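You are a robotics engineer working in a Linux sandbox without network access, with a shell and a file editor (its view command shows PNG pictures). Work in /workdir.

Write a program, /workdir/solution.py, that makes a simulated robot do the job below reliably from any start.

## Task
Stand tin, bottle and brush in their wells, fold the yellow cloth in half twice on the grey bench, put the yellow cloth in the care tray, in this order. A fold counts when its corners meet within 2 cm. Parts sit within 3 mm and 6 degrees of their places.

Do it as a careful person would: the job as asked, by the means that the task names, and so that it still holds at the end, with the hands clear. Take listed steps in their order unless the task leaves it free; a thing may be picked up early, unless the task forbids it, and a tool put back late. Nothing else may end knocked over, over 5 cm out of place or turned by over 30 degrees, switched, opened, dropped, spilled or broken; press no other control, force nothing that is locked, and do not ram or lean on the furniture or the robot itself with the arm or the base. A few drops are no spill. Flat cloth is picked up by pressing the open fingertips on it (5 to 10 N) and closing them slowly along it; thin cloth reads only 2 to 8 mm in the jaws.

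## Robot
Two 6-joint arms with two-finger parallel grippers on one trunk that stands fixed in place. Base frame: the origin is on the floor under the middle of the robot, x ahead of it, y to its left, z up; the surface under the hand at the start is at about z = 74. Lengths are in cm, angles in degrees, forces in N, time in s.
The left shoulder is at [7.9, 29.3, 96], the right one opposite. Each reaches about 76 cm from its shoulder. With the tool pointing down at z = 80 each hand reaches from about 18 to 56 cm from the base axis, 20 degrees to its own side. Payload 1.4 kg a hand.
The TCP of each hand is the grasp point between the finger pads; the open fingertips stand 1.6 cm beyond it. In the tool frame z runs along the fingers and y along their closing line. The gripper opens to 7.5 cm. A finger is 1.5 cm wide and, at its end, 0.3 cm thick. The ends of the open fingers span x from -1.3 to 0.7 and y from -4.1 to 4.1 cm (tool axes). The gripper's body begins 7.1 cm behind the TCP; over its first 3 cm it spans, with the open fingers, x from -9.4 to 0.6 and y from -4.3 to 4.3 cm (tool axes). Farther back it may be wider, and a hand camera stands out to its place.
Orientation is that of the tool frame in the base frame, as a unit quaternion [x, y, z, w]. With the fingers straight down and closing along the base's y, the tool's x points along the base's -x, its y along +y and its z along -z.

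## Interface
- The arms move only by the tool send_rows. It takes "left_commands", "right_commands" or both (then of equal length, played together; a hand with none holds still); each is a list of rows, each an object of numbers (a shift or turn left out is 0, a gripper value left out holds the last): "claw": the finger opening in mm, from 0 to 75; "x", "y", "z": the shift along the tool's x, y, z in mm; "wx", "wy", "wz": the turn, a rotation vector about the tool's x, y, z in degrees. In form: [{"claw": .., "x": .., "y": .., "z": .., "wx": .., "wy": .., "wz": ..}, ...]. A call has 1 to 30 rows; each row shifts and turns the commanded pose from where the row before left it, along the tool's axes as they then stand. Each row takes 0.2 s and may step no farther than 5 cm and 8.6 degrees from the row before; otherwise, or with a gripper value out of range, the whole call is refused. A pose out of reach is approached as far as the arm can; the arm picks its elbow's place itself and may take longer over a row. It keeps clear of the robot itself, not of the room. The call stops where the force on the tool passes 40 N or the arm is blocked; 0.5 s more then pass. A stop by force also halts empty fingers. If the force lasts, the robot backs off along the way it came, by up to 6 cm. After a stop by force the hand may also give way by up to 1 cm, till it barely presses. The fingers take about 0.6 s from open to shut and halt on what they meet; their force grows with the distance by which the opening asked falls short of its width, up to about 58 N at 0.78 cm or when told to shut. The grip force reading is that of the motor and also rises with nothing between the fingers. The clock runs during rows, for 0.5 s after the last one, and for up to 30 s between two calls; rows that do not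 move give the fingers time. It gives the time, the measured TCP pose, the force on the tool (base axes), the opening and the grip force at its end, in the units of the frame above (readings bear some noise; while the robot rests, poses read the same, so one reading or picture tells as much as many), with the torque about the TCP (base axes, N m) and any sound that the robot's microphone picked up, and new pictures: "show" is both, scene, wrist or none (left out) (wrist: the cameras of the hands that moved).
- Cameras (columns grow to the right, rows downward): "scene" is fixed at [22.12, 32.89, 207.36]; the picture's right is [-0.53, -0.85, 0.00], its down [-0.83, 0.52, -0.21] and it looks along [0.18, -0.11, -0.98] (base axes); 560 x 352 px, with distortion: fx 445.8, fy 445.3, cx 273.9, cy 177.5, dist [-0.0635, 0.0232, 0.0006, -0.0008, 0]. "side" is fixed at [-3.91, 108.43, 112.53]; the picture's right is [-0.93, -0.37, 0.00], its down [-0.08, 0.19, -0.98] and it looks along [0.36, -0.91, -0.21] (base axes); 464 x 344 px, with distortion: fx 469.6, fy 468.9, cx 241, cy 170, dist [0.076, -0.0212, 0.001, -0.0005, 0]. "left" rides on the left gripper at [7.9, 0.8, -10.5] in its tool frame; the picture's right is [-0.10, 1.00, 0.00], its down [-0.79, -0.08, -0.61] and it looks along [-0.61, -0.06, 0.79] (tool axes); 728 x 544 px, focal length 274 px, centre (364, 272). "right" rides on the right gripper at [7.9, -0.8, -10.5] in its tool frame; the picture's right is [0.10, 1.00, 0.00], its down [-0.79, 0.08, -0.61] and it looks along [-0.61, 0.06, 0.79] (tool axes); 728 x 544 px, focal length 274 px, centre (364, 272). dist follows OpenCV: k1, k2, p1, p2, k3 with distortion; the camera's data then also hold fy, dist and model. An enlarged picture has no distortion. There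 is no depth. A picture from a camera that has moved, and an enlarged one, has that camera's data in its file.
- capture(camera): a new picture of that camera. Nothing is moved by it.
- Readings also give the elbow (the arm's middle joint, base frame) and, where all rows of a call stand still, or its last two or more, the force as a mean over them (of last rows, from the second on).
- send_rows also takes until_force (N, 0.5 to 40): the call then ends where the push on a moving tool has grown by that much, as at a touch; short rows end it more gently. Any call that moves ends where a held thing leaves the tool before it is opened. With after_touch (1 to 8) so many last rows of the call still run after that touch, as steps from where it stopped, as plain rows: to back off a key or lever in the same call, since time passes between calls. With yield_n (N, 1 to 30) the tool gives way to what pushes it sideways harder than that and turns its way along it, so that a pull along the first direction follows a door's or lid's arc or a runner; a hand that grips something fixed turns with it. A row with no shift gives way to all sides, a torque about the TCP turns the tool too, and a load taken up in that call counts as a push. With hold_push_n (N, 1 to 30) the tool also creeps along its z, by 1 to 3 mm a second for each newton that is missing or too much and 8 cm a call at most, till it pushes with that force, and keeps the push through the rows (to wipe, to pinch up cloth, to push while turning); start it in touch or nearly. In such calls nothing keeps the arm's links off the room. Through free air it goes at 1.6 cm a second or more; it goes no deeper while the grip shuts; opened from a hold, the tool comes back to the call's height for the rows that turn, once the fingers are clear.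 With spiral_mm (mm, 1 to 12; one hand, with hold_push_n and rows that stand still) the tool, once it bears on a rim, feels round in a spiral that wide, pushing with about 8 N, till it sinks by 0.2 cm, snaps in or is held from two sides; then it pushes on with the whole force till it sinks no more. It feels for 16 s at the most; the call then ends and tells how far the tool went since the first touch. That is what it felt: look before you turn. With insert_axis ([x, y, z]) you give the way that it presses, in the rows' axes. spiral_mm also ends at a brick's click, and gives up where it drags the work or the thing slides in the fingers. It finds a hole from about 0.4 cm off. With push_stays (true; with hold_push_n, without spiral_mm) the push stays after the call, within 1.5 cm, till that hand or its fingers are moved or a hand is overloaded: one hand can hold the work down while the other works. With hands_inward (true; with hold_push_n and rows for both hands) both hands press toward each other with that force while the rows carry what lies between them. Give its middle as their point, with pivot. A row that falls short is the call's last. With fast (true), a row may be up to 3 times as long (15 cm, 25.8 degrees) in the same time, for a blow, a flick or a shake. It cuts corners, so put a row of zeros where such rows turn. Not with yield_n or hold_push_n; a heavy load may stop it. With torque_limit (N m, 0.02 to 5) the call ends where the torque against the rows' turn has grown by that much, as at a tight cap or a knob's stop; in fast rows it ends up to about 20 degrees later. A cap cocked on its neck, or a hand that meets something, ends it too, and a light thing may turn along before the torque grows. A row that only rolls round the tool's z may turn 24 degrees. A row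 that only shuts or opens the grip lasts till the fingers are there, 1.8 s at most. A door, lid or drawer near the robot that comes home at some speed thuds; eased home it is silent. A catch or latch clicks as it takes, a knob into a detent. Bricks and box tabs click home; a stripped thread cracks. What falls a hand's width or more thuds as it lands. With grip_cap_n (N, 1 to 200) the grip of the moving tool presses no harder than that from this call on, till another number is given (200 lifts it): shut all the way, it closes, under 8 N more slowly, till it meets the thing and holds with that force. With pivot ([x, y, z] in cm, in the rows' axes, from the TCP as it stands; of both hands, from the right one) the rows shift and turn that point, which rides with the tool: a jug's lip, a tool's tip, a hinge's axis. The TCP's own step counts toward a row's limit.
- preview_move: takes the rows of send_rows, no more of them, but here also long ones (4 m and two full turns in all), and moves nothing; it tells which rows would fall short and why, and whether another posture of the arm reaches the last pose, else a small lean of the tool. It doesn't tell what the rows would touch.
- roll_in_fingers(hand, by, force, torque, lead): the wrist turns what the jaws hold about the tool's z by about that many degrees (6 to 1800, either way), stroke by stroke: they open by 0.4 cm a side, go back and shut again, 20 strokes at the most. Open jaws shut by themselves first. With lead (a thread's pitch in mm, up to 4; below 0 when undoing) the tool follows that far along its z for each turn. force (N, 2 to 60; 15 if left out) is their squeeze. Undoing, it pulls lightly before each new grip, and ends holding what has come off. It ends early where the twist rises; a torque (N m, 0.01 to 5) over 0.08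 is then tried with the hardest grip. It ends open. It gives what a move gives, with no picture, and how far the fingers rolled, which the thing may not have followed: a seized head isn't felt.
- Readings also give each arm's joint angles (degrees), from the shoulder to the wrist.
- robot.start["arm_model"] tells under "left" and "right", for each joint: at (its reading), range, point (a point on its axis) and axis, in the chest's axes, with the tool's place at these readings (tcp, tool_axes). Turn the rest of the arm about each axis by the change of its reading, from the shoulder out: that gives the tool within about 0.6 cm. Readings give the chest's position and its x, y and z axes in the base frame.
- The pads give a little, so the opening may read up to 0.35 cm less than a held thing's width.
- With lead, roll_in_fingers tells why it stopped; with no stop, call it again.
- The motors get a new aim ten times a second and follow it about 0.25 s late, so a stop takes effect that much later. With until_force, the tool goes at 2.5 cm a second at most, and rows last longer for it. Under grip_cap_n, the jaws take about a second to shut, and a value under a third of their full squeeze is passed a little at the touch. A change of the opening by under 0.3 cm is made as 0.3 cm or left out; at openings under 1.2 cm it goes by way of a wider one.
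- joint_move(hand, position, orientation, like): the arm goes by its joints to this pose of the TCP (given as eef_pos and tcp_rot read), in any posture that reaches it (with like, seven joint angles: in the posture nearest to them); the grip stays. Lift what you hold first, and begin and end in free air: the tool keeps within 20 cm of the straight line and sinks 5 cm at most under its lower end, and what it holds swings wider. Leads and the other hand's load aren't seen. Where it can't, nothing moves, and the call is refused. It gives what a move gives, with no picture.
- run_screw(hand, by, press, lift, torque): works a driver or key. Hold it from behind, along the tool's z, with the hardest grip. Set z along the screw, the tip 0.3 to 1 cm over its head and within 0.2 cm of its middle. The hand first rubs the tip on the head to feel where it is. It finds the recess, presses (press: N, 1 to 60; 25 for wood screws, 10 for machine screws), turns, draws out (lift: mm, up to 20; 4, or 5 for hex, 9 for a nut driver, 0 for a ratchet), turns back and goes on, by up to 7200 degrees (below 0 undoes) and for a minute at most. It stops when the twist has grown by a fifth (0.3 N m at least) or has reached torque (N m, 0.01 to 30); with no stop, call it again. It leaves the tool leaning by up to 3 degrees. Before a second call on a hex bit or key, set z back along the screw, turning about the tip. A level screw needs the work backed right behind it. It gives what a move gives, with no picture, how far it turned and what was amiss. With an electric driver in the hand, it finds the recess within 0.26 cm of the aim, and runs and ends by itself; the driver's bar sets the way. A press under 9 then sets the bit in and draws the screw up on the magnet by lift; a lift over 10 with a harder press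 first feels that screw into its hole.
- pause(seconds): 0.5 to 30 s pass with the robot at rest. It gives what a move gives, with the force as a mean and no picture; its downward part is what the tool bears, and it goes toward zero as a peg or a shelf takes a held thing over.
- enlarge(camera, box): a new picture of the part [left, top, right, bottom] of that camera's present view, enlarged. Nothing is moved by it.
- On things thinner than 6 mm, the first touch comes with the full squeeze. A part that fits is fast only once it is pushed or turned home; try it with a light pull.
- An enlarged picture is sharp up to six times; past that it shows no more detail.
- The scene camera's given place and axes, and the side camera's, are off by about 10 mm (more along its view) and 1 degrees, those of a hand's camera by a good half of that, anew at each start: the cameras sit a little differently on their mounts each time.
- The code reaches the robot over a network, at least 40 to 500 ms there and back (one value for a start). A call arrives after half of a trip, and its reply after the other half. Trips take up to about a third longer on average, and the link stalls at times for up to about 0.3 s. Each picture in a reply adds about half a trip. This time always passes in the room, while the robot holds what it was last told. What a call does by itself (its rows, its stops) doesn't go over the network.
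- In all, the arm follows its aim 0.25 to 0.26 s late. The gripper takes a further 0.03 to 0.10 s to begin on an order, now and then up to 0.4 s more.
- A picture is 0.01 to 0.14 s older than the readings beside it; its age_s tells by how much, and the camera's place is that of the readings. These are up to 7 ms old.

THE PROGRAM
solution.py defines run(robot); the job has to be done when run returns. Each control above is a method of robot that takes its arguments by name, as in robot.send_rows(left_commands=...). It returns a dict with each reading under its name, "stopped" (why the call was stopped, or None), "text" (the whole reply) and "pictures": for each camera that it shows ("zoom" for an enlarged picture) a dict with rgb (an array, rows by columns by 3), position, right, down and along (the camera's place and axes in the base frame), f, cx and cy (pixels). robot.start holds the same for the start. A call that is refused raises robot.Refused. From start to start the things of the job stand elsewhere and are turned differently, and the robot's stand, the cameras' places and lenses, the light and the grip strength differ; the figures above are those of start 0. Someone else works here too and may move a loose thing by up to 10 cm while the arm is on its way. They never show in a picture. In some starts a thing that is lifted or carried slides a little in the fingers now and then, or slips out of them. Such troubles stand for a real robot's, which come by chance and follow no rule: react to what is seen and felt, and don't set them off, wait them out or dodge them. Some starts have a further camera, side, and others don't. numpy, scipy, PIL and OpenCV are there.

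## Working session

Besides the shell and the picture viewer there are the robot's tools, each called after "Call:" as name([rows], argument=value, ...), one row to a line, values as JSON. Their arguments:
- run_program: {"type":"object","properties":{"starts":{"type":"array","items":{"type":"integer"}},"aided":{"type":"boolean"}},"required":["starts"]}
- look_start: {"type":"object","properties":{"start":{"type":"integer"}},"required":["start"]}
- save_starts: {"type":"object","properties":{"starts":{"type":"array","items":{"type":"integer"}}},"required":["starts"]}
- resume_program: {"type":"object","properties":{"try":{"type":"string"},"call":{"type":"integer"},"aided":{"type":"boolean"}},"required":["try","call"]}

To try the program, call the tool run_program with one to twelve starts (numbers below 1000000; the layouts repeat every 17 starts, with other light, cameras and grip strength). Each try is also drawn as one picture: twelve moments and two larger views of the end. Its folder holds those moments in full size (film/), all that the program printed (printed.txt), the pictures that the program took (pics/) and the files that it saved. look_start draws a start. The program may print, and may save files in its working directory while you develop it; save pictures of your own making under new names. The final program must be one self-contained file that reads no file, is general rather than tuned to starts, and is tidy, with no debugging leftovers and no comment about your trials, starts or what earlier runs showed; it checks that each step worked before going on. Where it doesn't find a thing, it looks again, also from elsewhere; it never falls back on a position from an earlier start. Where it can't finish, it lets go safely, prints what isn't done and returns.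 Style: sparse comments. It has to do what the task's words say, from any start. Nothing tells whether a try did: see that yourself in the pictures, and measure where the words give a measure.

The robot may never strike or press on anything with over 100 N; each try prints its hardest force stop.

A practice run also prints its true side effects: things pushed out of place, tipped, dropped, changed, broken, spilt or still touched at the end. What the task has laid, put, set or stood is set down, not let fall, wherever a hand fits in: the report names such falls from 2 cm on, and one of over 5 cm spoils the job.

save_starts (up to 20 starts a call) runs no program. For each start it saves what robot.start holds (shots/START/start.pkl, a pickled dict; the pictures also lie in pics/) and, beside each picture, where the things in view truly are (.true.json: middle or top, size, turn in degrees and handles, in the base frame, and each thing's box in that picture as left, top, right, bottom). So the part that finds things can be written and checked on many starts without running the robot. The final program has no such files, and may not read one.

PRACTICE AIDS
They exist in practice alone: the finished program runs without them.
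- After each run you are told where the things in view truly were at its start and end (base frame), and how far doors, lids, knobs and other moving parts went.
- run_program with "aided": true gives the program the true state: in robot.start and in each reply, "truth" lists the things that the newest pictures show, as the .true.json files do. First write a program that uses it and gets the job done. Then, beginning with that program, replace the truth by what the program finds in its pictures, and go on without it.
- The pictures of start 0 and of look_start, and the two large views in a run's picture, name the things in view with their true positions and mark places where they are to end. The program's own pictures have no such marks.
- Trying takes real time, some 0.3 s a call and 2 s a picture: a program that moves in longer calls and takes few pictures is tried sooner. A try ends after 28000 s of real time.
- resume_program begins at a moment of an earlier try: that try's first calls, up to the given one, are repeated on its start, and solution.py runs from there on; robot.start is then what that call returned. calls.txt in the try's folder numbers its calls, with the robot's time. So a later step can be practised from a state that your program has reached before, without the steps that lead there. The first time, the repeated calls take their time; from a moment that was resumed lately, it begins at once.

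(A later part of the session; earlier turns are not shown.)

```bash
cd /workdir && cat src/h_cloth.py src/j_job.py && cat dev/k1.py dev/w1.py dev/dbg.py dev/nop.py dev/build.sh dev/wsum.sh
```

```text
# ---------------------------------------------------------------- seeing the cloth and the bench

def outlines(view, mask, blocked, z):
    """The outlines of a mask's patches on a level, largest first, without their blocked parts."""
    mask = cv2.morphologyEx((mask & (view.hidden == 0)).astype(np.uint8), cv2.MORPH_OPEN, np.ones((3, 3), np.uint8))
    contours = cv2.findContours(mask, cv2.RETR_EXTERNAL, cv2.CHAIN_APPROX_NONE)[0]
    blocked = np.pad((view.hidden | blocked)[1:-1, 1:-1], 1, constant_values=1)
    blocked = cv2.dilate(blocked, np.ones((5, 5), np.uint8))
    patches = []
    for contour in sorted(contours, key=cv2.contourArea, reverse=True)[:5]:
        pixels = contour[blocked[contour[:, 0, 1], contour[:, 0, 0]] == 0, 0]
        points = view.on_level(pixels, z)
        points = points[(apply(inverse(view.pose), points)[:, 2] > 0) & (np.abs(points[:, :2] - (45, 15)) < 55).all(1)]
        if len(points) > 30:
            points[:, 2] = BENCH
            patches.append(points[np.unique(np.rint(points / 0.15), axis=0, return_index=True)[1]])
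    return patches


def cloth_patches(view, height=0.15):
    return outlines(view, is_yellow(view.rgb), False, BENCH + height)


def cloth_outline(view, height=0.15):
    return (cloth_patches(view, height) + [np.zeros((0, 3))])[0]


def fit_side(outline, start, end, width):
    """The straight part of an outline near a line, as a point and a direction, or None."""
    middle, along = (start + end) / 2, unit(end - start)
    across = np.cross(UP, along)
    run, off = (outline - middle) @ along, (outline - middle) @ across
    near = (np.abs(run) < norm(end - start) / 2) & (np.abs(off) < width)
    run, off = run[near], off[near]
    if len(run) < 12:
        return None
    slopes, offsets = np.mgrid[-0.3:0.31:0.02, -width:width:0.1].reshape(2, -1)
    votes = np.maximum(1 - ((off - slopes[:, None] * run - offsets[:, None]) / 0.35) ** 2, 0).sum(1)
    best = (votes * (1 - np.abs(slopes))).argmax()
    close = np.abs(off - slopes[best] * run - offsets[best]) < 0.4
    if close.sum() < 12 or np.ptp(run[close]) < 2:
        return None
    slope, offset = np.polyfit(run[close], off[close], 1)
    return middle + offset * across, unit(along + slope * across)


def crossing(first, second):
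    (point, along), (other, way) = first, second
    return point + along * np.cross(other - point, way)[2] / np.cross(along, way)[2]


def bench_edge(view, start, end, width):
    """The bench's edge near a line, as a point and a direction, or None."""
    cloth = cv2.dilate(is_yellow(view.rgb).astype(np.uint8), np.ones((7, 7), np.uint8))
    patches = outlines(view, (view.rgb.min(-1) > 0.52) | (cloth > 0), cloth, BENCH)
    return fit_side(patches[0], start, end, width) if patches else None


def cloth_corner(view, guess, outward, radius, height=0.15):
    """The cloth's outermost corner near a guess, or None."""
    outline = cloth_outline(view, height)
    near = outline[np.linalg.norm(outline - guess, axis=1) < radius]
    if len(near) < 15:
        return None
    corner = near[(near @ outward).argmax()]
    around = outline[np.linalg.norm(outline - corner, axis=1) < 2.5] - corner
    aside = around @ np.cross(UP, outward)
    return corner if aside.min() < -1 and aside.max() > 1 and (around @ outward).max() < 0.2 else None


class Sheet:
    """A four-sided outline. Its corners are near left, near right, far right and far left, seen along a bearing."""

    def __init__(self, outline, ahead=0.0):
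        box = cv2.boxPoints(cv2.minAreaRect(outline[:, :2].astype(np.float32))).astype(float)
        order = np.argsort([(bearing(corner - box.mean(0)) - 90 - ahead) % 360 for corner in box])
        box = np.c_[box, np.full(4, BENCH)][order]
        sides = [fit_side(outline, start, end, 2.0) or (start, unit(end - start))
                 for start, end in zip(box, np.roll(box, -1, 0))]
        self.corners = a, b, c, d = np.array([crossing(sides[k - 1], sides[k]) for k in range(4)])
        self.middle, self.outline = self.corners.mean(0), outline
        self.length, self.width = norm(b + c - a - d) / 2, norm(c + d - a - b) / 2
        self.right = unit(b + c - a - d)
        self.far = np.cross(UP, self.right)

    def measures(self, length, width, within):
        return abs(self.length - length) < within and abs(self.width - width) < within
# ---------------------------------------------------------------- the job

STEPS = ["stand the tin in its well", "stand the bottle in its well", "stand the brush in its well",
         "fold the cloth once", "fold the cloth a second time", "put the cloth in the tray"]


def work(rig):
    """Does the steps in their order, and yields after each."""
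    locate_tray(rig)
    park(rig, rig.left)
    survey(rig, rig.right)
    parts = make_parts()
    for part in parts:
        stand_in_well(rig, part, parts)
        yield
    go_above(rig, rig.right, rig.right.pose)
    park(rig, rig.right)
    survey(rig, rig.left)
    corner = folding_corner(rig)
    strip = fold_once(rig, corner + 15 * LEFT)
    yield
    stack = fold_again(rig, strip, corner + 16.5 * LEFT)
    yield
    lay_in_tray(rig, stack)
    if not is_in_tray(rig):
        raise Unfinished("the cloth does not lie within the tray")
    yield


def withdraw(rig):
    """Sets down whatever a hand still holds, and takes the hands clear."""
    for arm in rig.arms:
        if arm.squeezing and arm.opening > CLOTH_HELD:
            point = on_bench(tip_of(arm.pose))
            point[1] = min(point[1], 30)
            height = tip_of(arm.pose)[2] - BENCH
            rig.move({arm: [carried(arm, arm.pose[:3, :3], point + z * UP) for z in (height, 1.2)]}, step=0.5, until_force=8)
            rig.grip([arm], [arm.opening + 1.5] * 4)
        if tip_of(arm.pose)[2] < BENCH + SAFE_HEIGHT:
            rig.move({arm: [raised(arm, arm.pose, SAFE_HEIGHT + 2)]}, step=1.2)
        park(rig, arm)


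def run(robot):
    rig, done = Rig(robot), 0
    try:
        for _ in work(rig):
            done += 1
    except (Unfinished, robot.Refused) as reason:
        print("Not done: %s (%s)." % (", ".join(STEPS[done:]), reason))
    else:
        print("All steps are done.")
    try:
        withdraw(rig)
    except (Unfinished, robot.Refused) as reason:
        print("The hands could not be taken clear (%s)." % reason)
def VARY(k):
    return dict(TURN=[90, -90, 180, 90, -90, 90, -90, 90, -90, 180, 90, -90][k % 12], CARRY=['edge', 'edge', 'edge', 'crease'][k % 4], EDGE_INSET=[5, 7][k // 4 % 2])
_fo = fold_once
def fold_once(rig, place):
    middle = place + 17 * AHEAD + 4 * LEFT; C0 = TC(); a0 = bearing(C0[0] - C0[1]) - 90; left = TURN - a0; n = int(np.ceil(abs(left) / 48))
    sheet = find_cloth(rig)
    if norm(sheet.middle - middle) > 7: slide_cloth(rig, sheet, middle - 15 * AHEAD); left = TURN; n = abs(TURN) // 45
    for k in range(n):
        C = TC(); sheet.middle = on_bench(C.mean(0)); turn_cloth(rig, sheet, middle, left / n)
        C = TC(); LOG('TURNED', r1(bearing(C[0] - C[1]) - 90), r1([norm(C[k] - C[k - 1]) for k in range(4)]), r1((C.mean(0) - middle)[:2]))
    del rig.o; TC()
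    return _fo(rig, place)
_fa = fold_again
def fold_again(rig, strip, place):
    st = _fa(rig, strip, place); save_state(rig, 'four', stack=st.__dict__); return st
_lt = lay_in_tray
def lay_in_tray(rig, stack):
    if CARRY == 'crease': rig.final = -LEFT; return _lt(rig, stack)
    arm = rig.right; park(rig, rig.left); rig.final = -AHEAD
    stack = see_sheet(rig, arm, stack.middle, stack.length, stack.width, ahead=bearing(stack.far))
    if not take_edge(rig, arm, stack.corners[0], stack.right, stack.far, EDGE_INSET, 5.0, 0.5, 12, -1): raise Unfinished('no grip')
    start, rotation = on_bench(tip_of(arm.pose)), pointing(bearing(-stack.right), 15)
    rig.move({arm: [carried(arm, rotation, start + out * stack.far + h * UP) for out, h in ((2, 9), (5, 15), (5, 19))]}, step=1.2)
    LOG('LIFTED', stack_now('side'))
    way = -rig.tray[:3, 1]; rotation = pointing(bearing(way) + 90)
    end = apply(rig.tray, [CLOTH_BAY[0] + 7 - EDGE_INSET, CLOTH_BAY[1], TRAY_FLOOR]) - (8 - 3.3) * way
    rig.move({arm: [carried(arm, rotation, end + 11.5 * way + 18 * UP)]}, step=1.5, rest=4)
    rig.move({arm: [carried(arm, rotation, end + out * way + h * UP) for out, h in ((11, 13), (7, 10), (3, 6.5), (0.5, 3.2), (0, 2.3))]}, step=1.0)
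    rig.settle([arm], 0.2, 1.0, 2)
    let_cloth_go(rig, {arm: way}, 4.5); peek(rig, arm)
def stack_now(shot): return mx(TC(shot))
NAMES = dict(tin='green wax tin', bottle='leather cream bottle', brush='wooden polishing brush')
SHOTS = []; RIG = []
def true_part(rig, p):
    t = rig.robot.truth[NAMES[p.name]]; c = apply(TW(rig), t['centre'])
    return flat(c[0], c[1], t['yaw'] + 90 + bearing(TW(rig)[:3, 0]), c[2] - p.height / 2), t.get('tilt')
def true_tray(rig):
    t = rig.robot.truth['care tray']; return TW(rig) @ flat(*t['top'][:2], t['yaw'] + 90) @ flat(0, -7.2, 0, 0)
_look = Rig.look
def _look2(rig, arm):
    view = _look(rig, arm); T = TW(rig)
    SHOTS.append(dict(n=rig.robot.n, tag=arm.name, cam=view.pose, tool=arm.pose, read=arm.read, opening=arm.opening, tray=rig.tray, TW=T, truth=dict(rig.robot.truth)))
    _pk.dump(SHOTS, open('shots.pkl', 'wb')); return view
Rig.look = _look2
def traced(name, show=lambda *a: ''):
    f = globals()[name]
    def g(*a, **k):
        r = f(*a, **k); LOG(name.upper(), show(r, *a)); return r
    globals()[name] = g
def _err(rig, p, pose):
    g, tilt = true_part(rig, p); return None if pose is None else (pose[:3, 3] - g[:3, 3]).round(2)
def _well(r, rig, view, p, pose, parts):
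    g, tilt = true_part(rig, p); tr = (inverse(true_tray(rig) @ p.seat) @ g)[:3, 3]
    if r is None: return '%s MISSING tray true %s tilt %s' % (p.name, tr, tilt)
    m = inverse(r @ p.seat) @ pose; return '%s seen %s tilt %.1f true %s tilt %s err %s seated %s' % (p.name, m[:3, 3], np.degrees(np.arccos(m[2, 2])), tr, tilt, m[:3, 3] - tr, is_seated(p, pose, r))
traced('tray_behind', _well)
_sh = Part.seen_held
def _sh2(p, view, tool, held):
    r = _sh(p, view, tool, held)
    if r is None: LOG('HELD MISSING', p.name)
    elif norm((r - held)[:3, 3]) > 0.5: LOG('SLID', p.name, (r - held)[:3, 3])
    return r
Part.seen_held = _sh2
traced('put_back', lambda r, rig, p, *a: p.name)
traced('spot', lambda r, rig, v, p, *a: '%s %s' % (p.name, _err(rig, p, r)))
traced('pick_up', lambda r, rig, p, *a: '%s %s w %.2f' % (p.name, None if r is None else _err(rig, p, rig.right.pose @ r), rig.right.opening))
traced('carry', lambda r, rig, p, *a: '%s %s' % (p.name, r))
traced('lower_into_well', lambda r, rig, p, *a: '%s %s' % (p.name, r[1]))
KEYS = [(28.5, 45.5), (37, 31), (38.0, 37.8), (37, 33), (37.5, 35.1), (38, 27), (34, 36), (37, 25), (33, 30), (34.3, 29.8), (38, 41), (40, 28), (24.7, 28.8), (33, 44), (32, 34), (34, 38), (42, 27)]
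def layout(robot):
    c = np.array([t for t in robot.start['truth'] if t['name'] == 'yellow cloth'][0]['own_corners'][0][:2])
    return int(np.argmin(np.linalg.norm(np.array(KEYS) - c, axis=1)))
RIG = []
def r1(a): return np.round(np.asarray(a, float), 1).ravel().tolist()
def TC(shot=None):
    rig = RIG[0]; C = true_corners(rig)
    if shot: zoom(rig, shot if shot in rig.robot.start['pictures'] else 'scene', C.mean(0) * [1, 1, 0] + [0, 0, max(C[:, 2].mean(), 77)], 18); C = true_corners(rig)
    if not hasattr(rig, 'o'): rig.o = np.argsort([(bearing(c - C.mean(0)) - 90) % 360 for c in C])
    return C[rig.o]
def rel(C, ref, way): return r1(np.array([(C - ref) @ way, (C - ref) @ np.cross(UP, way), C[..., 2] - BENCH]).T)
def wrapf(name, after=None, before=None):
    f = globals()[name]
    def g(*a, **k):
        b = before(*a) if before else None
        r = f(*a, **k)
        if after: LOG(name.upper(), after(r, b, *a))
        return r
    globals()[name] = g
def mx(C): return 'max %.1f' % max(norm(a - b) for a in C for b in C)
def _cc(r, b, view, guess, *a):
    if r is None: return 'None'
    C = TC(); RIG[0].B = C[[3, 2]]; d = np.linalg.norm((C - r)[:, :2], axis=1); return [(int(i), r1((r - C[i])[:2]), r1(C[i, 2] - BENCH)) for i in np.argsort(d)[:2] if d[i] < 3]
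wrapf('cloth_corner', _cc)
wrapf('find_edge', lambda r, b, rig, g, o, *a: r1((r - rig.tray[:3, 3] - [-24.5, 73.5, 0]) @ o))
wrapf('find_cloth', lambda r, b, rig: (r1((r.corners - TC())[:2, :2]), r1([r.length, r.width])))
wrapf('take_corners', lambda r, b, rig, c: (r is not None, rig.left.opening, rig.right.opening, [rel(C, tip_of(a.pose), AHEAD) for a, C in zip(rig.arms, TC('side'))]))
def g1(C): return r1(C[0] - C[3]), r1(C[1] - C[2])
wrapf('lay_in_two', lambda r, b, rig, *a: (r is not None, g1(TC('side'))))
def sdir(C): return 'dir %.0f' % bearing(C[1] + C[2] - C[0] - C[3])
def peek(rig, arm):
    if PEEK: rig.robot.enlarge(camera=arm.name, box=[224, 90, 504, 300])
PEEK = True
HAND = 1
def order(): return ([0, 3], [1, 2]) if HAND > 0 else ([1, 2], [0, 3])
def stack(way, shot=None):
    C = TC(shot); h, f = order(); M = np.array([way, HAND * np.cross(UP, way), UP])
    return 'hT', r1(M @ (C[h[0]] - C[f[1]])), 'hB', r1(M @ (C[h[1]] - C[f[1]])), 'fT', r1(M @ (C[f[0]] - C[f[1]])), mx(C)
def _take(r, b, rig, arm, corner, along, inward, *a):
    peek(rig, arm); C = TC()
    if arm is rig.right: return r, arm.opening, stack(rig.way)
    return r, arm.opening, 'from tip', r1((C[order()[0]] - tip_of(arm.pose)) @ np.array([inward, along, UP]).T)
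wrapf('take_edge', _take)

def _landed(r, b, rig, strip, edge, corner):
    C = TC('side'); return r1((C[2] - corner)[:2]), 'free', r1(np.array([-LEFT, AHEAD, UP]) @ (C[1] - C[2]))
wrapf('turn_strip_over', _landed)
_ce = carry_end
def carry_end(rig, point, way, path, **o):
    _ce(rig, point, way, path, **o); C = TC()
    if path[-1] == (-10, 12): rig.hang = r1(C[1] - C[2]), r1(C[0] - C[3])
    if path[-1][0] == 26: LOG('HANG free', rig.hang[0], 'held', rig.hang[1], 'dragged', r1(C[1] - C[2]))
def _four(r, b, rig, *a):
    rig.way = r[1]; peek(rig, rig.left); return stack(r[1], 'side'), 'dir %.0f' % bearing(r[1])
wrapf('lay_in_four', _four)
def _sheet(r, b, rig, arm, middle, length, width, *a):
    if length < 25: return r1([r.length, r.width])
    C = TC(); right = unit((C[2] - C[3]) * [1, 1, 0]); far = np.cross(UP, right); u, w = (r.outline - C[3]) @ right, (r.outline - C[3]) @ far
    LOG('STRIP far', r1([np.median(w[(abs(u - a) < 1) & (w > 8)]) for a in (4, 15, 26)]), 'near', r1([np.median(w[(abs(u - a) < 1) & (w < 8)]) for a in (8, 15, 22)]), 'Bdrag', r1((C[[3, 2]] - rig.B)[:, 0]))
wrapf('see_sheet', _sheet)
wrapf('is_in_tray', lambda r, b, rig: (bool(r), stack(getattr(rig, 'final', -LEFT)), 'at', r1(apply(inverse(rig.tray), TC().mean(0)))))
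_locate = locate_tray
def locate_tray(rig):
    _locate(rig); RIG.append(rig); TW(rig); TC(); rig.k = layout(rig.robot); rig.tray0 = true_tray(rig)
    if 'VARY' in globals(): v = VARY(rig.k); globals().update(v); LOG('V', *['%s=%s' % i for i in v.items()])
def part_report(rig):
    out = []
    for p in make_parts():
        g, tilt = true_part(rig, p); m = inverse(true_tray(rig) @ p.seat) @ g
        out.append((p.name, r1(m[:3, 3]), tilt) + (() if p.round else (round(wrap(bearing(m[:3, 0]), 180)),)))
    return out, 'tray', r1((true_tray(rig) - rig.tray0)[:2, 3])
_run = run
def print(*a): LOG('PRINT', *a)
@guarded
def run(robot):
    robot = Spy(robot); _run(robot)
    rig = RIG[0]; zoom(rig, 'scene', rig.tray[:3, 3], 28); LOG('END', part_report(rig), stack(-LEFT))
# ---- development aids
import pickle as _pk, time as _time, warnings as _w
_w.simplefilter('ignore')
np.set_printoptions(precision=2, suppress=True, linewidth=220)
_T0 = _time.time()
def LOG(*a):
    with open('dbg.txt', 'a') as f: f.write(' '.join(map(str, a)) + '\n')
class Spy:
    def __init__(s, robot):
        s.r = robot; s.start = robot.start; s.Refused = robot.Refused; s.n = 0; s.truth = {t['name']: t for t in robot.start.get('truth', [])}; s.clock = 0
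    def __getattr__(s, name):
        def call(**kw):
            t = _time.time(); r = getattr(s.r, name)(**kw); s.n += 1; s.last = r
            for x in r.get('truth', []): s.truth[x['name']] = x
            rows = max([len(v) for k, v in kw.items() if k.endswith('commands')] + [0])
            if rows and not r.get('stopped') and r['clock'] - s.clock < 0.2 * rows + 0.4: LOG('SHORT', [l[:200] for l in r['text'].split('\n') if 'row' in l])
            s.clock = r.get('clock', s.clock)
            hs = [h for h in ('left', 'right') if h + '_commands' in kw or kw.get('hand') == h]
            LOG('  #%d %s t=%.1f real=%.1f' % (s.n, name, s.clock, _time.time() - t), {k: (len(v) if k.endswith('commands') else v) for k, v in kw.items() if k not in ('position', 'orientation', 'like')},
                *['%s p=%s F=%s T=%s w=%.2f g=%.0f' % (h[0], r[h + '_eef_pos'], r[h + '_ft_force'], r[h + '_ft_torque'], r[h + '_grip_width'], r[h + '_gripper_force']) for h in hs], r.get('stopped') or '')
            return r
        return call
_add = Arm.add_sighting
def _add2(self, read, camera, fit, guess, pivot):
    e = self.as_true(read, self.errors) @ self.camera_on_tool
    tcp = self.as_true(read, self.errors)[:3, 3]
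    LOG('sighting', self.name, len(self.sightings), 'hits', fit.hits, 'share %.2f' % fit.share, 'predicted miss', change_of(tcp, camera @ inverse(e)))
    _add(self, read, camera, fit, guess, pivot)
Arm.add_sighting = _add2
def TW(rig):
    if not hasattr(rig, 'TW'):
        O = np.array(rig.robot.truth['care tray']['top']) + [0, -7.2, -0.6]
        rig.TW = rig.tray @ inverse(flat(O[0], O[1]))
    return rig.TW
def true_corners(rig):
    return apply(TW(rig), rig.robot.truth['yellow cloth']['own_corners'])
def zoom(rig, cam, P, half):
    P = apply(inverse(TW(rig)), P)
    if cam not in rig.robot.start['pictures']: return
    p = rig.robot.start['pictures'][cam]; q = np.array([p['right'], p['down'], p['along']]) @ (np.array(P) - p['position'])
    u = q[:2] / q[2] * p['f'] + [p['cx'], p['cy']]; H, W = p['rgb'].shape[:2]; a = half * p['f'] / q[2]; c = a * H / W
    u = np.clip(u, [a, c], [W - a, H - c])
    return rig.robot.enlarge(camera=cam, box=[int(u[0] - a), int(u[1] - c), int(u[0] + a), int(u[1] + c)])
def tips(arm):
    return apply(arm.pose, [[0.1, s * (arm.opening / 2 + 0.15), 1.6] for s in (-1, 1)])
def setup(robot, arms='rl'):
    robot = Spy(robot); rig = Rig(robot)
    locate_tray(rig)
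    if robot.truth: TW(rig)
    park(rig, rig.left)
    for arm in (rig.right, rig.left):
        if arm.name[0] in arms: survey(rig, arm)
        if arm is rig.right: park(rig, arm)
    return rig
def guarded(f):
    def run(robot):
        import traceback
        try: f(robot)
        except Unfinished as why: LOG('UNFINISHED', why)
        except Exception: LOG('UNFINISHED crash', traceback.format_exc())
    return run
def save_state(rig, name, **extra):
    import zlib, base64
    d = dict(arms=[dict(a.__dict__) for a in rig.arms], rig={k: v for k, v in rig.__dict__.items() if k not in ('robot', 'arms', 'left', 'right', 'overhead')}, extra=extra, truth=rig.robot.truth,
             overhead=(dict(rig.overhead[0], rgb=np.zeros_like(rig.overhead[0]['rgb'])), rig.overhead[1]), cams={c: dict(p, rgb=np.zeros_like(p['rgb'])) for c, p in rig.robot.start['pictures'].items()})
    open(name + '.state', 'w').write(base64.b64encode(zlib.compress(_pk.dumps(d))).decode())
    LOG('STATE', name, 'call', rig.robot.n, 'clock', rig.robot.clock, 'at', rig.left.read[:3, 3])
def load_state(robot):
    import zlib, base64
    now = np.r_[robot.start['left_eef_pos'], robot.start['right_eef_pos']]
    d = min((_pk.loads(zlib.decompress(base64.b64decode(s))) for s in STATES), key=lambda d: norm(np.r_[d['arms'][0]['read'][:3, 3], d['arms'][1]['read'][:3, 3]] - now))
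    rig = Rig.__new__(Rig); rig.__dict__.update(d['rig']); rig.robot = Spy(robot); rig.robot.start = dict(robot.start, pictures=d['cams']); rig.overhead = d['overhead']
    rig.robot.truth = {**d['truth'], **rig.robot.truth}
    rig.arms = rig.left, rig.right = Arm.__new__(Arm), Arm.__new__(Arm)
    for a, v in zip(rig.arms, d['arms']): a.__dict__.update(v)
    LOG('resumed, off by', np.r_[rig.left.read[:3, 3], rig.right.read[:3, 3]] - now)
    rig.note(robot.start)
    return rig, d['extra']

def stand_in_well(*a): pass
#!/bin/bash
# usage: build.sh [extra dev file]
cd /workdir; cat src/*.py > solution.py
for f in "$@"; do cat $f >> solution.py; done
#!/bin/bash
# one block per start: parts events, cloth measures
for d in $(ls -d runs/$1_start* | sort -t t -k3 -n); do echo -n "== ${d#*start}: "; grep -E '^(V |SLID|PUT_BACK|PICK_UP.*None|(CARRY|LOWER).*False$)|spiral|left the tool' $d/dbg.txt | grep -v -E 'w=[12]\.[0-9]* g=[0-9] ' | sed -E "s/.*spiral.*/spiral/; s/.*#([0-9]*) .*left the tool.*/SLIP#\1/; s/ +/ /g; s/'(left|right)': //g" | cut -c1-140 | tr '\n' '|'; echo
grep -E "^(${2:-LAY_IN_TWO|HANG|TAKE_EDGE.*hT|LAY_IN_FOUR|IS_IN})|^SHORT|^PRINT Not|^PRINT The|^UNF|Error" $d/dbg.txt | sed -e 's/[][(),{}:]//g; s/ True//; s/LAY_IN_//; s/TAKE_EDGE/TAKE/; s/IS_IN_//' | tr -d "'" | cut -c1-190; done
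```

```bash
cd /workdir && cat src/a_geometry.py src/d_arm.py src/e_rig.py
```

```text
"""Stands tin, bottle and brush in their wells, folds the cloth twice and lays it in the tray.

Lengths are in cm and angles in degrees. Poses are 4x4 matrices in a frame in which the bench is
level at BENCH. The cameras and the arms are calibrated against the tray while the program runs.
"""
import itertools

import cv2
import numpy as np
from scipy.ndimage import map_coordinates
from scipy.optimize import least_squares
from scipy.spatial.transform import Rotation

BENCH = 74.0
UP = np.array([0.0, 0.0, 1.0])


class Unfinished(Exception):
    """A step could not be done."""


# ---------------------------------------------------------------- geometry

def turn(vector):
    return cv2.Rodrigues(np.radians(np.asarray(vector, float)))[0]


def turn_vector(matrix):
    return Rotation.from_matrix(matrix).as_rotvec(degrees=True)


def frame(rotation=np.eye(3), place=(0, 0, 0)):
    pose = np.eye(4)
    pose[:3, :3], pose[:3, 3] = rotation, place
    return pose


def inverse(pose):
    return frame(pose[:3, :3].T, -pose[:3, :3].T @ pose[:3, 3])


def apply(pose, points):
    return np.asarray(points, float) @ pose[:3, :3].T + pose[:3, 3]


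def about(pivot, change):
    """A turn by change[:3] about the pivot, then a shift by change[3:]."""
    rotation = turn(change[:3])
    return frame(rotation, pivot - rotation @ pivot + change[3:])


def change_of(pivot, pose):
    return np.r_[turn_vector(pose[:3, :3]), apply(pose, pivot) - pivot]


def shifted(pose, shift):
    return frame(place=shift) @ pose


def between(first, second, share):
    rotation = first[:3, :3] @ turn(share * turn_vector(first[:3, :3].T @ second[:3, :3]))
    return frame(rotation, first[:3, 3] + share * (second[:3, 3] - first[:3, 3]))


def flat(x, y, yaw=0.0, z=BENCH):
    return frame(turn([0, 0, yaw]), [x, y, z])


def on_bench(point, height=0.0):
    return np.r_[point[:2], BENCH + height]


def pointing(yaw, lean=0.0):
    """The tool's rotation with the fingers down, leaning forward about their closing line."""
    return turn([0, 0, yaw]) @ turn([0, -lean, 0]) @ np.diag([-1.0, 1.0, -1.0])


def bearing(vector):
    return float(np.degrees(np.arctan2(vector[1], vector[0])))


def heading(angle):
    return np.array([np.cos(np.radians(angle)), np.sin(np.radians(angle))])


def wrap(angle, period=360.0):
    return (angle + period / 2) % period - period / 2


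def norm(vector):
    return float(np.linalg.norm(vector))


def unit(vectors):
    vectors = np.asarray(vectors, float)
    return vectors / np.maximum(np.linalg.norm(vectors, axis=-1, keepdims=True), 1e-9)


def nearest_rotation(matrix):
    left, _, right = np.linalg.svd(matrix)
    return left @ right


# ---------------------------------------------------------------- the arms

FINGERTIP = np.array([0.1, 0.0, 1.6])
FINGER_BACK = np.array([[0.65, 0.31, 1.3], [0.64, 0.74, -1.1], [0.65, 2.355, -5.0]])
FINGER_FRONT = np.array([[-0.74, 0, 1.3], [-1.98, 0, -0.2], [-3.12, 0, -2.2], [-4.03, 0, -3.6]])
FINGER_END = np.array([[0.64, 0.1, 1.6], [0.64, 0.2, 1.6]])
MOUNT_DOUBT = np.array([0.5, 0.5, 0.5, 0.35, 0.35, 0.9])


def tip_pose(point, rotation):
    """The tool pose that puts the middle of the fingertips at this point."""
    return frame(rotation, np.asarray(point) - rotation @ FINGERTIP)


def tip_of(pose):
    return apply(pose, FINGERTIP)


def finger_edges(opening):
    model = []
    for side in (-1, 1):
        mirror = np.array([1, side, 1])
        for line, outward, count in ((FINGER_BACK, (0, 1, 0), 9), (FINGER_FRONT, (0, -1, 0), 4), (FINGER_END, UP, 4)):
            line = (line + [0, opening / 2, 0]) * mirror
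            for start, end in zip(line, line[1:]):
                points = np.linspace(start, end, count + 2)[1:-1]
                model.append(edges(points, unit(end - start), outward * mirror, (0.15, 0.15, 0.15)))
    return np.concatenate(model)


def hand_blocks(opening):
    """Convex pieces that cover the gripper, in the tool's frame."""
    blocks = [np.array([[x, y, z] for x in (-9.5, 0.9) for y in (-6.3, 6.3) for z in (-5.4, -14)])]
    tip = [[0.85, -0.15, 1.8], [0.85, 0.5, 1.8], [-0.8, -0.15, 1.8], [-0.8, 0.5, 1.8]]
    waist = [[0.85, -0.15, -1.1], [0.85, 0.95, -1.1], [-2.8, -0.15, -1.1], [-2.8, 0.95, -1.1]]
    root = [[0.85, -0.15, -6.0], [0.85, 3.0, -6.0], [-6.2, -0.15, -6.0], [-6.2, 3.0, -6.0]]
    for piece in (tip + waist, waist + root):
        blocks += [(np.array(piece) + [0, opening / 2, 0]) * [1, side, 1] for side in (-1, 1)]
    return blocks


class Arm:
    """One arm's geometry, and how its true pose differs from the pose that it reads."""

    # Joint offsets, the base's turn and shift, and the camera's turn and shift on its mount.
    USUAL = np.r_[np.zeros(6), 0.1, -0.7, 0.1, 0, 0, -0.2, np.zeros(6)]
    DOUBT = np.r_[0.5, 0.6, 0.6, 4.0, 2.0, 3.0, 0.25, 0.6, 1.5, 3.0, 3.0, 0.6]
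    PLAY = np.array([0.15, 0.15, 0.15, 0.2, 0.2, 0.2])
    SAG = np.array([0, 0, 0, 0.07, 0.1, 0])
    # How far each joint stays behind its aim by friction.
    LAG = np.array([0.15, 1.1, 0.65, 0.55, 0.65, 0.5])

    def __init__(self, name, start):
        self.name, self.side = name, 1.0 if name == "left" else -1.0
        self.foot = np.array(start["arm_model"][name]["point"][0]) + start["chest position"]
        self.shoulder_height = start["arm_model"][name]["point"][1][2] + start["chest position"][2]
        self.update(start)
        self.restart(self.read)
        self.mount = inverse(self.read) @ stated_pose(start["pictures"][name])
        self.errors = self.USUAL.copy()
        self.mount_guess, self.mount_weight = np.zeros(6), np.diag(1 / MOUNT_DOUBT)
        self.sightings = []

    def update(self, reply):
        self.read = frame(Rotation.from_quat(reply[self.name + "_tcp_rot"]).as_matrix(), reply[self.name + "_eef_pos"])
        self.opening = reply[self.name + "_grip_width"]
        self.squeezing = reply[self.name + "_gripper_force"] > 10
        self.force = np.array(reply[self.name + "_ft_force"])
        self.torque = np.array(reply[self.name + "_ft_torque"])

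    def restart(self, read, sure=True):
        """Takes the robot's aim to be this pose. The goal is where the reading is meant to be."""
        self.aim, self.goal, self.lead, self.sure = read, read, np.zeros(6), sure

    def joints(self, pose):
        """The six joints' angles, axes and places for a tool pose as read."""
        wrist, along = apply(pose, [-4.43, 0, -16.6]), pose[:3, 2]
        swing = bearing(wrist - self.foot)
        ahead, across = np.r_[heading(swing), 0], np.r_[heading(swing + 90), 0]
        nose = unit(np.cross(along, across))
        knuckle = wrist + 7.4 * np.cross(nose, across)
        shoulder = np.r_[self.foot[:2] + 2.0 * ahead[:2], self.shoulder_height]
        out, up = (knuckle - shoulder) @ ahead, knuckle[2] - shoulder[2]
        bend = np.arccos(np.clip((out ** 2 + up ** 2 - 26.4 ** 2 - 25.22 ** 2) / (2 * 26.4 * 25.22), -1, 1))
        lift = np.arctan2(out, up) - np.arctan2(25.22 * np.sin(bend), 26.4 + 25.22 * np.cos(bend))
        elbow = shoulder + 26.4 * (np.sin(lift) * ahead + np.cos(lift) * UP)
        pitch = np.arctan2(-nose[2], nose @ ahead) + np.pi - lift - bend
        roll = np.arctan2(-pose[:3, 0] @ np.cross(nose, along), -pose[:3, 0] @ nose)
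        angles = np.degrees([np.radians(swing), lift, bend, pitch, np.arcsin(along @ across), roll])
        angles += [0, 0, 13.76, -13.76, 0, 0]
        return angles, [UP, across, across, across, nose, -along], [self.foot, shoulder, elbow, knuckle, wrist, wrist]

    def angles(self, pose):
        return self.joints(pose)[0]

    def turned(self, pose, angles, sag=np.zeros(6)):
        """The pose after the joints have turned by these angles, and given way to the hand's weight."""
        _, axes, places = self.joints(pose)
        weight, total = apply(pose, [-4.2, 0, -12.5]), np.eye(4)
        for axis, place, angle, give in zip(axes, places, angles, sag):
            lever = weight - place
            total = total @ about(place, np.r_[axis * (angle + give * (lever[0] * axis[1] - lever[1] * axis[0])), 0, 0, 0])
        return total @ pose

    def as_true(self, read, errors):
        return about(self.foot, errors[6:12]) @ self.turned(read, errors[:6], self.SAG)

    @property
    def pose(self):
        return self.as_true(self.read, self.errors)

    @property
    def camera_on_tool(self):
        return self.mount @ about(np.zeros(3), self.errors[12:])

    def as_read(self, pose):
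        read = pose
        for _ in range(3):
            read = read @ inverse(self.as_true(read, self.errors)) @ pose
        return frame(nearest_rotation(read[:3, :3]), read[:3, 3])

    def reaches(self, pose, margin=1.0):
        swing, lift, bend, pitch, yaw, roll = self.angles(self.as_read(pose))
        return (22 + 14 * margin < bend < 174 - 6 * margin and abs(pitch) < 87 - 5 * margin
                and abs(roll) < 116 - 8 * margin and abs(yaw) < 60 and lift > -40 and abs(swing) < 100)

    def aim_for(self, pose):
        """The aim that brings the tool on to this true pose, each joint being led against its friction."""
        read = self.as_read(pose)
        self.lead = np.clip(self.lead + 4 * (self.angles(read) - self.angles(self.goal)), -self.LAG, self.LAG)
        self.goal = read
        return self.turned(read, self.lead)

    def corrected_aim(self):
        """The aim that takes out what each joint still misses of the goal."""
        miss = self.angles(self.goal) - self.angles(self.read)
        way = np.sign(miss)
        lead = way * np.clip(way * (self.lead + miss), 0.6 * self.LAG, self.LAG + 1.0)
        self.lead = np.where(np.abs(miss) > 0.1, lead, self.lead)
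        return self.turned(self.goal, self.lead)

    def miss(self):
        """How far the tool is from its goal, in cm and in degrees."""
        change = change_of(self.read[:3, 3], self.goal @ inverse(self.read))
        return norm(change[3:]), norm(change[:3])

    def row_to(self, aim):
        step = inverse(self.aim) @ aim
        share = min(1.0, 4.9 / max(norm(step[:3, 3]), 1e-9), 8.5 / max(norm(turn_vector(step[:3, :3])), 1e-9))
        step = between(np.eye(4), step, share)
        self.aim = self.aim @ step
        values = np.r_[10 * step[:3, 3], turn_vector(step[:3, :3])]
        return dict(zip(("x", "y", "z", "wx", "wy", "wz"), values.round(4).tolist()))

    def arc_to(self, pose):
        """The path to a pose along which all joints turn evenly."""
        angles = self.angles(self.as_read(pose)) - self.angles(self.goal)
        return [self.as_true(self.turned(self.goal, share * angles), self.errors) for share in (0.2, 0.4, 0.6, 0.8)] + [pose]

    def toward(self, place):
        return bearing(np.asarray(place)[:2] - self.foot[:2])

    def fit_fingers(self, view, opening):
        """Finds the camera's place on its mount from the outline of the fingers."""
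        view.pose = np.eye(4)
        model, pivot = finger_edges(opening), self.mount[:3, 3]
        fits = []
        for x, y, z in np.mgrid[-0.5:0.6:0.5, -0.5:0.6:0.5, -1.4:1.5:1.4].reshape(3, -1).T:
            guess = inverse(self.mount @ frame(place=[x, y, z]))
            fits.append(Fit(view, guess, lambda eye: model, [0.6] * 3 + [1.0] * 3, (14, 9, 6, 4, 3, 3), pivot))
        best = max(fits, key=lambda fit: fit.hits)
        if best.share < 0.6:
            return False
        self.mount_guess = change_of(np.zeros(3), inverse(self.mount) @ inverse(best.pose))
        self.mount_weight = np.diag(1 / np.array([0.2, 0.3, 0.3, 0.06, 0.06, 0.08]))
        self.calibrate()
        return True

    def add_sighting(self, read, camera, fit, guess, pivot):
        """Notes where a fit of the tray puts the camera at this reading."""
        _, axes, places = self.joints(read)
        to_tray = inverse(guess)
        play = np.array([change_of(pivot, to_tray @ about(place, np.r_[axis * angle, 0, 0, 0]) @ guess)
                         for axis, place, angle in zip(axes, places, self.PLAY)])
        spread = np.linalg.inv(fit.information + 1e-3 * np.eye(6)) + play.T @ play + 0.03 ** 2 * np.eye(6)
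        self.sightings.append((read, camera, guess, pivot, np.linalg.cholesky(np.linalg.inv(spread)).T))
        self.calibrate()

    def calibrate(self):
        def misses(errors):
            on_tool = self.mount @ about(np.zeros(3), errors[12:])
            out = [(errors - self.USUAL)[:12] / self.DOUBT, self.mount_weight @ (errors[12:] - self.mount_guess)]
            for read, camera, tray, pivot, weight in self.sightings[:6] + self.sightings[6:][-6:]:
                expected = self.as_true(read, errors) @ on_tool
                out.append(weight @ change_of(pivot, inverse(tray) @ expected @ inverse(camera) @ tray))
            return np.concatenate(out)

        self.errors = least_squares(misses, self.errors, loss="soft_l1", f_scale=2.5, max_nfev=4).x


def stated_pose(picture):
    axes = np.array([picture["right"], picture["down"], picture["along"]], float).T
    return frame(nearest_rotation(axes), picture["position"])


# ---------------------------------------------------------------- moving and looking

OUT_OF_REACH, LOST_HOLD = "out of reach", "left the tool"


class Rig:
    """The robot, moved along paths of true poses."""

    def __init__(self, robot):
        self.robot = robot
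        self.arms = self.left, self.right = Arm("left", robot.start), Arm("right", robot.start)
        self.tray = self.overhead = None

    def note(self, reply):
        for arm in self.arms:
            arm.update(reply)

    def play(self, aims, openings=None, **options):
        """Sends the arms through their aims and openings, row by row. Returns why it stopped, or None."""
        for first in range(0, len(next(iter(aims.values()))), 30):
            commands = {}
            for arm, poses in aims.items():
                rows = [arm.row_to(pose) for pose in poses[first:first + 30]]
                for row, opening in zip(rows, (openings or {}).get(arm, [])[first:]):
                    row["claw"] = round(10 * float(opening), 2)
                commands[arm.name + "_commands"] = rows
            reply = self.robot.send_rows(**commands, **options)
            self.note(reply)
            stopped = reply["stopped"] or (OUT_OF_REACH if OUT_OF_REACH in reply["text"] else None)
            if stopped:
                for arm in aims:
                    arm.restart(arm.read)
                return stopped
        return None

    def move(self, paths, step=3.0, rest=3, opening=None, tries=3, **options):
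        """Moves the arms in step along straight lines through their lists of poses, going on after a harmless stop."""
        rows = {arm: [arm.as_true(arm.goal, arm.errors)] for arm in paths}
        for poses in zip(*paths.values()):
            changes = [inverse(rows[arm][-1]) @ pose for arm, pose in zip(paths, poses)]
            count = max(max(norm(c[:3, 3]) / step, norm(turn_vector(c[:3, :3])) / 6.5) for c in changes)
            for arm, pose in zip(paths, poses):
                rows[arm] += [between(rows[arm][-1], pose, share) for share in np.linspace(0, 1, int(count) + 2)[1:]]
        passed = 0
        for _ in range(tries):
            rows = {arm: poses[passed + 1:] or poses[-1:] for arm, poses in rows.items()}
            aims = {arm: [arm.aim_for(pose) for pose in poses + poses[-1:] * rest] for arm, poses in rows.items()}
            stopped = self.play(aims, None if opening is None else dict.fromkeys(paths, [opening]), **options)
            if not stopped or not (OUT_OF_REACH in stopped or LOST_HOLD in stopped):
                break
            passed = 1 + np.argmin(sum(np.linalg.norm(np.array(poses)[:, :3, 3] - arm.pose[:3, 3], axis=1)
                                       for arm, poses in rows.items()))
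        return stopped

    def settle(self, arms, near=0.15, level=0.35, tries=4):
        """Brings the tools to their goals, to so many cm and degrees."""
        for _ in range(tries):
            off = [arm for arm in arms if (np.array(arm.miss()) > (near, level)).any()]
            if not off or self.play({arm: [arm.corrected_aim()] * 3 for arm in off}):
                break

    def grip(self, arms, openings, **options):
        """Sets the fingers to these openings, one after the other."""
        return self.play({arm: [arm.aim] * len(openings) for arm in arms}, {arm: openings for arm in arms}, **options)

    def jump(self, arm, pose):
        """Goes through free air by the joints, which also makes the robot's aim known."""
        read = arm.as_read(pose)
        swing, lift, bend, pitch, yaw, roll = arm.angles(read)
        like = [-arm.side * swing, lift, 0.0, bend, pitch, 90 + arm.side * yaw, arm.side * roll]
        try:
            self.note(self.robot.joint_move(hand=arm.name, position=read[:3, 3].tolist(), like=[float(a) for a in like],
                                            orientation=Rotation.from_matrix(read[:3, :3]).as_quat().tolist()))
        except self.robot.Refused:
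            self.move({arm: arm.arc_to(pose)}, step=4.0)
            return
        arm.restart(read)
        self.play({arm: [read] * 2})

    def look(self, arm):
        view = View(self.robot.capture(camera=arm.name)["pictures"][arm.name], arm.pose @ arm.camera_on_tool)
        for block in hand_blocks(arm.opening):
            view.hide(block, arm.pose)
        return view

    def overview(self, middle, half):
        """An enlarged view, from the scene camera, of the bench around a place."""
        picture, pose = self.overhead
        whole = View(picture, pose)
        around = whole.pixels(middle + half * np.c_[heading(np.arange(0, 360, 30)).T, np.zeros(12)])
        box = np.r_[np.clip(around.min(0), 0, whole.size - 20), np.clip(around.max(0), 20, whole.size)]
        return View(self.robot.enlarge(camera="scene", box=[int(v) for v in box])["pictures"]["zoom"], pose)

    def sight_tray(self, arm, view):
        """Calibrates the arm on the tray in this view, and corrects the view's pose."""
        eye = apply(inverse(self.tray), view.pose[:3, 3])
        doubt = np.array([4.0, 4.0, 4.0, 2.5, 2.5, 1.2]) / (1 + len(arm.sightings[:5]))
        guess = self.tray if len(arm.sightings) > 4 else align_tray(view, self.tray, eye, doubt)
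        fit = Fit(view, guess, tray_edges, [2, 2, 2, 1, 1, 1], (12, 8, 5, 3, 3), eye)
        if fit.hits < 120 or fit.share < 0.45:
            return False
        view.pose = self.tray @ inverse(fit.pose) @ view.pose
        arm.add_sighting(arm.read, view.pose, fit, self.tray, eye)
        return True


def within_reach(arm, place, yaw, lean, roll=0.0):
    """The pose nearest to this one that the arm reaches, by leaning more or else staying short."""
    inward = unit(np.r_[arm.foot[:2] - place[:2], 0])
    for short in np.arange(0, 40, 2.0):
        for extra in np.arange(0, max(36 - lean, 1), 5.0):
            pose = frame(pointing(yaw, lean + extra) @ turn([roll, 0, 0]), place + short * inward)
            if arm.reaches(pose):
                return pose
    raise Unfinished("no pose within the %s arm's reach" % arm.name)


def carried(arm, rotation, point):
    """The pose with the fingertips at this point that leans least from this rotation to be in reach."""
    axis = np.r_[heading(arm.toward(point) + 90), 0]
    for margin in (1.0, 0.2):
        for lean in sorted(np.arange(-20, 51, 2.5), key=lambda lean: abs(lean - 0.1)):
            pose = tip_pose(point, turn(-lean * axis) @ rotation)
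            if arm.reaches(pose, margin):
                return pose
    raise Unfinished("a place is out of the %s arm's reach" % arm.name)


def park(rig, arm):
    swing = 70 if arm is rig.left else -35
    pose = frame(pointing(swing, 10), np.r_[arm.foot[:2] + 23 * heading(swing), BENCH + 22])
    if norm(arm.pose[:3, 3] - pose[:3, 3]) > 4:
        rig.jump(arm, pose)


def locate_tray(rig):
    for attempt in range(3):
        picture = rig.robot.capture(camera="scene")["pictures"]["scene"]
        matrix = np.array([[picture["f"], 0, picture["cx"]], [0, picture.get("fy", picture["f"]), picture["cy"]], [0, 0, 1]])
        square = np.array([matrix[0], [0, picture["f"], picture["cy"]], matrix[2]])
        straight = cv2.undistort(np.asarray(picture["rgb"]), matrix, np.array(picture.get("dist", np.zeros(5))), None, square)
        view = View(dict(picture, rgb=straight), stated_pose(picture))
        fit = Fit(view, search_tray(view), tray_edges, [1, 1, 3, 1, 1, 1], (5, 4, 3, 2, 2))
        if fit.share > 0.3:
            rig.tray = flat(*fit.pose[:2, 3], bearing(fit.pose[:3, 0]))
            rig.overhead = picture, rig.tray @ inverse(fit.pose) @ view.pose
            return
        for arm in rig.arms:
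            park(rig, arm)
    raise Unfinished("the tray was not found")


def find_tray_again(rig):
    for arm in rig.arms:
        park(rig, arm)
    view = rig.overview(rig.tray[:3, 3], 35)
    fit = Fit(view, search_tray(view), tray_edges, [0.3, 0.3, 3, 1, 1, 0.2], (9, 6, 4, 3, 3))
    if fit.share < 0.3:
        raise Unfinished("the tray was not found")
    rig.tray = flat(*fit.pose[:2, 3], bearing(fit.pose[:3, 0]))


def tray_in(rig, view):
    """The tray's pose as a hand's camera sees it from close by, or None."""
    eye = apply(inverse(rig.tray), view.pose[:3, 3])

    def best_from(guess):
        starts = [guess @ flat(*step * axis, 0, 0) for axis in np.eye(2) for step in (-1.2, -0.6, 0.6, 1.2)] + [guess]
        return max((Fit(view, start, tray_edges, [0.7, 0.7, 1, 0.5, 0.5, 0.3], (12, 8, 5, 3, 3), eye) for start in starts),
                   key=lambda fit: fit.hits)

    fit = best_from(rig.tray)
    if fit.share < 0.75:
        guess = align_tray(view, rig.tray, np.zeros(3), np.array([0.2, 0.2, 4, 2, 2, 0.1]))
        fit = max(fit, best_from(guess), key=lambda fit: fit.hits)
    if fit.hits < 40 or fit.share < 0.55:
        return None
    if norm((fit.pose - rig.tray)[:2, 3]) > 0.9:
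        rig.tray = flat(*fit.pose[:2, 3], bearing(fit.pose[:3, 0]))
    return fit.pose


# Poses for calibration: the tool's place from the tray's middle, its yaw, lean and roll.
SURVEY = {
    "right": [(-8, -5, 20, 10, 25, 0), (-5, -12, 15, 65, 15, 8), (4, -6, 15, 5, 25, -8), (-6, 4, 15, -35, 20, 0),
              (-12, -8, 14, 15, 35, 0), (0, -6, 14, -10, 0, 0), (-4, -6, 17, 40, 30, -6), (-8, -2, 15, -15, 20, 8)],
    "left": [(-6, 8, 20, -55, 30, 0), (-12, 10, 14, -30, 35, 8), (2, 12, 14, -100, 25, -8), (-14, -2, 15, 0, 25, 0),
             (-2, 22, 12, -85, 30, 0), (-12, 16, 11, -10, 5, 0), (-6, 10, 16, -70, 30, 6), (-10, 6, 14, -20, 25, -6)],
}


def survey(rig, arm):
    """Calibrates an arm from pictures of the tray and of its own fingers."""
    brightest = None
    for x, y, height, yaw, lean, roll in SURVEY[arm.name]:
        rig.jump(arm, within_reach(arm, rig.tray[:3, 3] + [x, y, height], yaw, lean, roll))
        view = rig.look(arm)
        rig.sight_tray(arm, view)
        brightest = view.rgb if brightest is None else np.maximum(brightest, view.rgb)
        if len(arm.sightings) == 6:
            break
    if len(arm.sightings) < 4:
        raise Unfinished("the %s arm could not be calibrated" % arm.name)
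    view.rgb, view.hidden = brightest, np.zeros_like(view.hidden)
    arm.fit_fingers(view, arm.opening)
```

```bash
cd /workdir && cat shots/0/pics/000_scene.true.json 2>/dev/null | head -c 2500; ls shots/0 shots/0/pics; ls runs | tail -15
```

```text
{"time_s": 0.0, "things": [{"name": "green wax tin", "centre": [28.4, 0.7, 75.2], "size": [5.6, 5.6, 2.4], "yaw": -108.0, "tilt": 0, "foot_top_z": [74.0, 76.4], "box": [340, 197, 359, 216]}, {"name": "wooden polishing brush", "centre": [29.3, -17.4, 75.4], "size": [3.2, 9.0, 2.8], "yaw": 47.0, "tilt": 0, "foot_top_z": [74.0, 76.8], "box": [389, 157, 404, 188]}, {"name": "leather cream bottle", "centre": [30.2, -25.4, 77.4], "size": [3.2, 3.2, 6.8], "yaw": -87.0, "tilt": 0, "foot_top_z": [74.0, 80.8], "box": [409, 149, 425, 163]}, {"name": "yellow cloth", "centre": [41.6, 27.6, 74.1], "corners": [[53.9, 10.4, 74.1], [58.4, 40.3, 74.1], [28.5, 45.5, 74.1], [23.9, 15.6, 74.1]], "top_z": 74.2, "own_corners": [[28.5, 45.5, 74.1], [23.9, 15.6, 74.1], [53.9, 10.4, 74.1], [58.4, 40.3, 74.1]], "lies_open": 1.0, "box": [184, 156, 298, 289]}, {"name": "grey bench", "top": [63.8, 0.3, 74.0], "size": [118.0, 81.5], "yaw": -90.0}, {"name": "care tray", "top": [47.5, -7.0, 74.6], "size": [20.0, 19.4], "yaw": -90.0}, {"name": "wooden care tray", "centre": [47.5, -14.2, 75.2], "size": [36.0, 21.0, 2.4], "yaw": -90.0, "tilt": 0, "foot_top_z": [74.0, 76.4], "box": [287, 74, 409, 188]}]}shots/0:
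pics
start.pkl

shots/0/pics:
000_left.json
000_left.png
000_left.true.json
000_right.json
000_right.png
000_right.true.json
000_scene.json
000_scene.png
000_scene.true.json
000_side.json
000_side.png
000_side.true.json
048_start7
048_start8
048_start9
049_start0
049_start1
049_start10
049_start11
049_start2
049_start3
049_start4
049_start5
049_start6
049_start7
049_start8
049_start9
```

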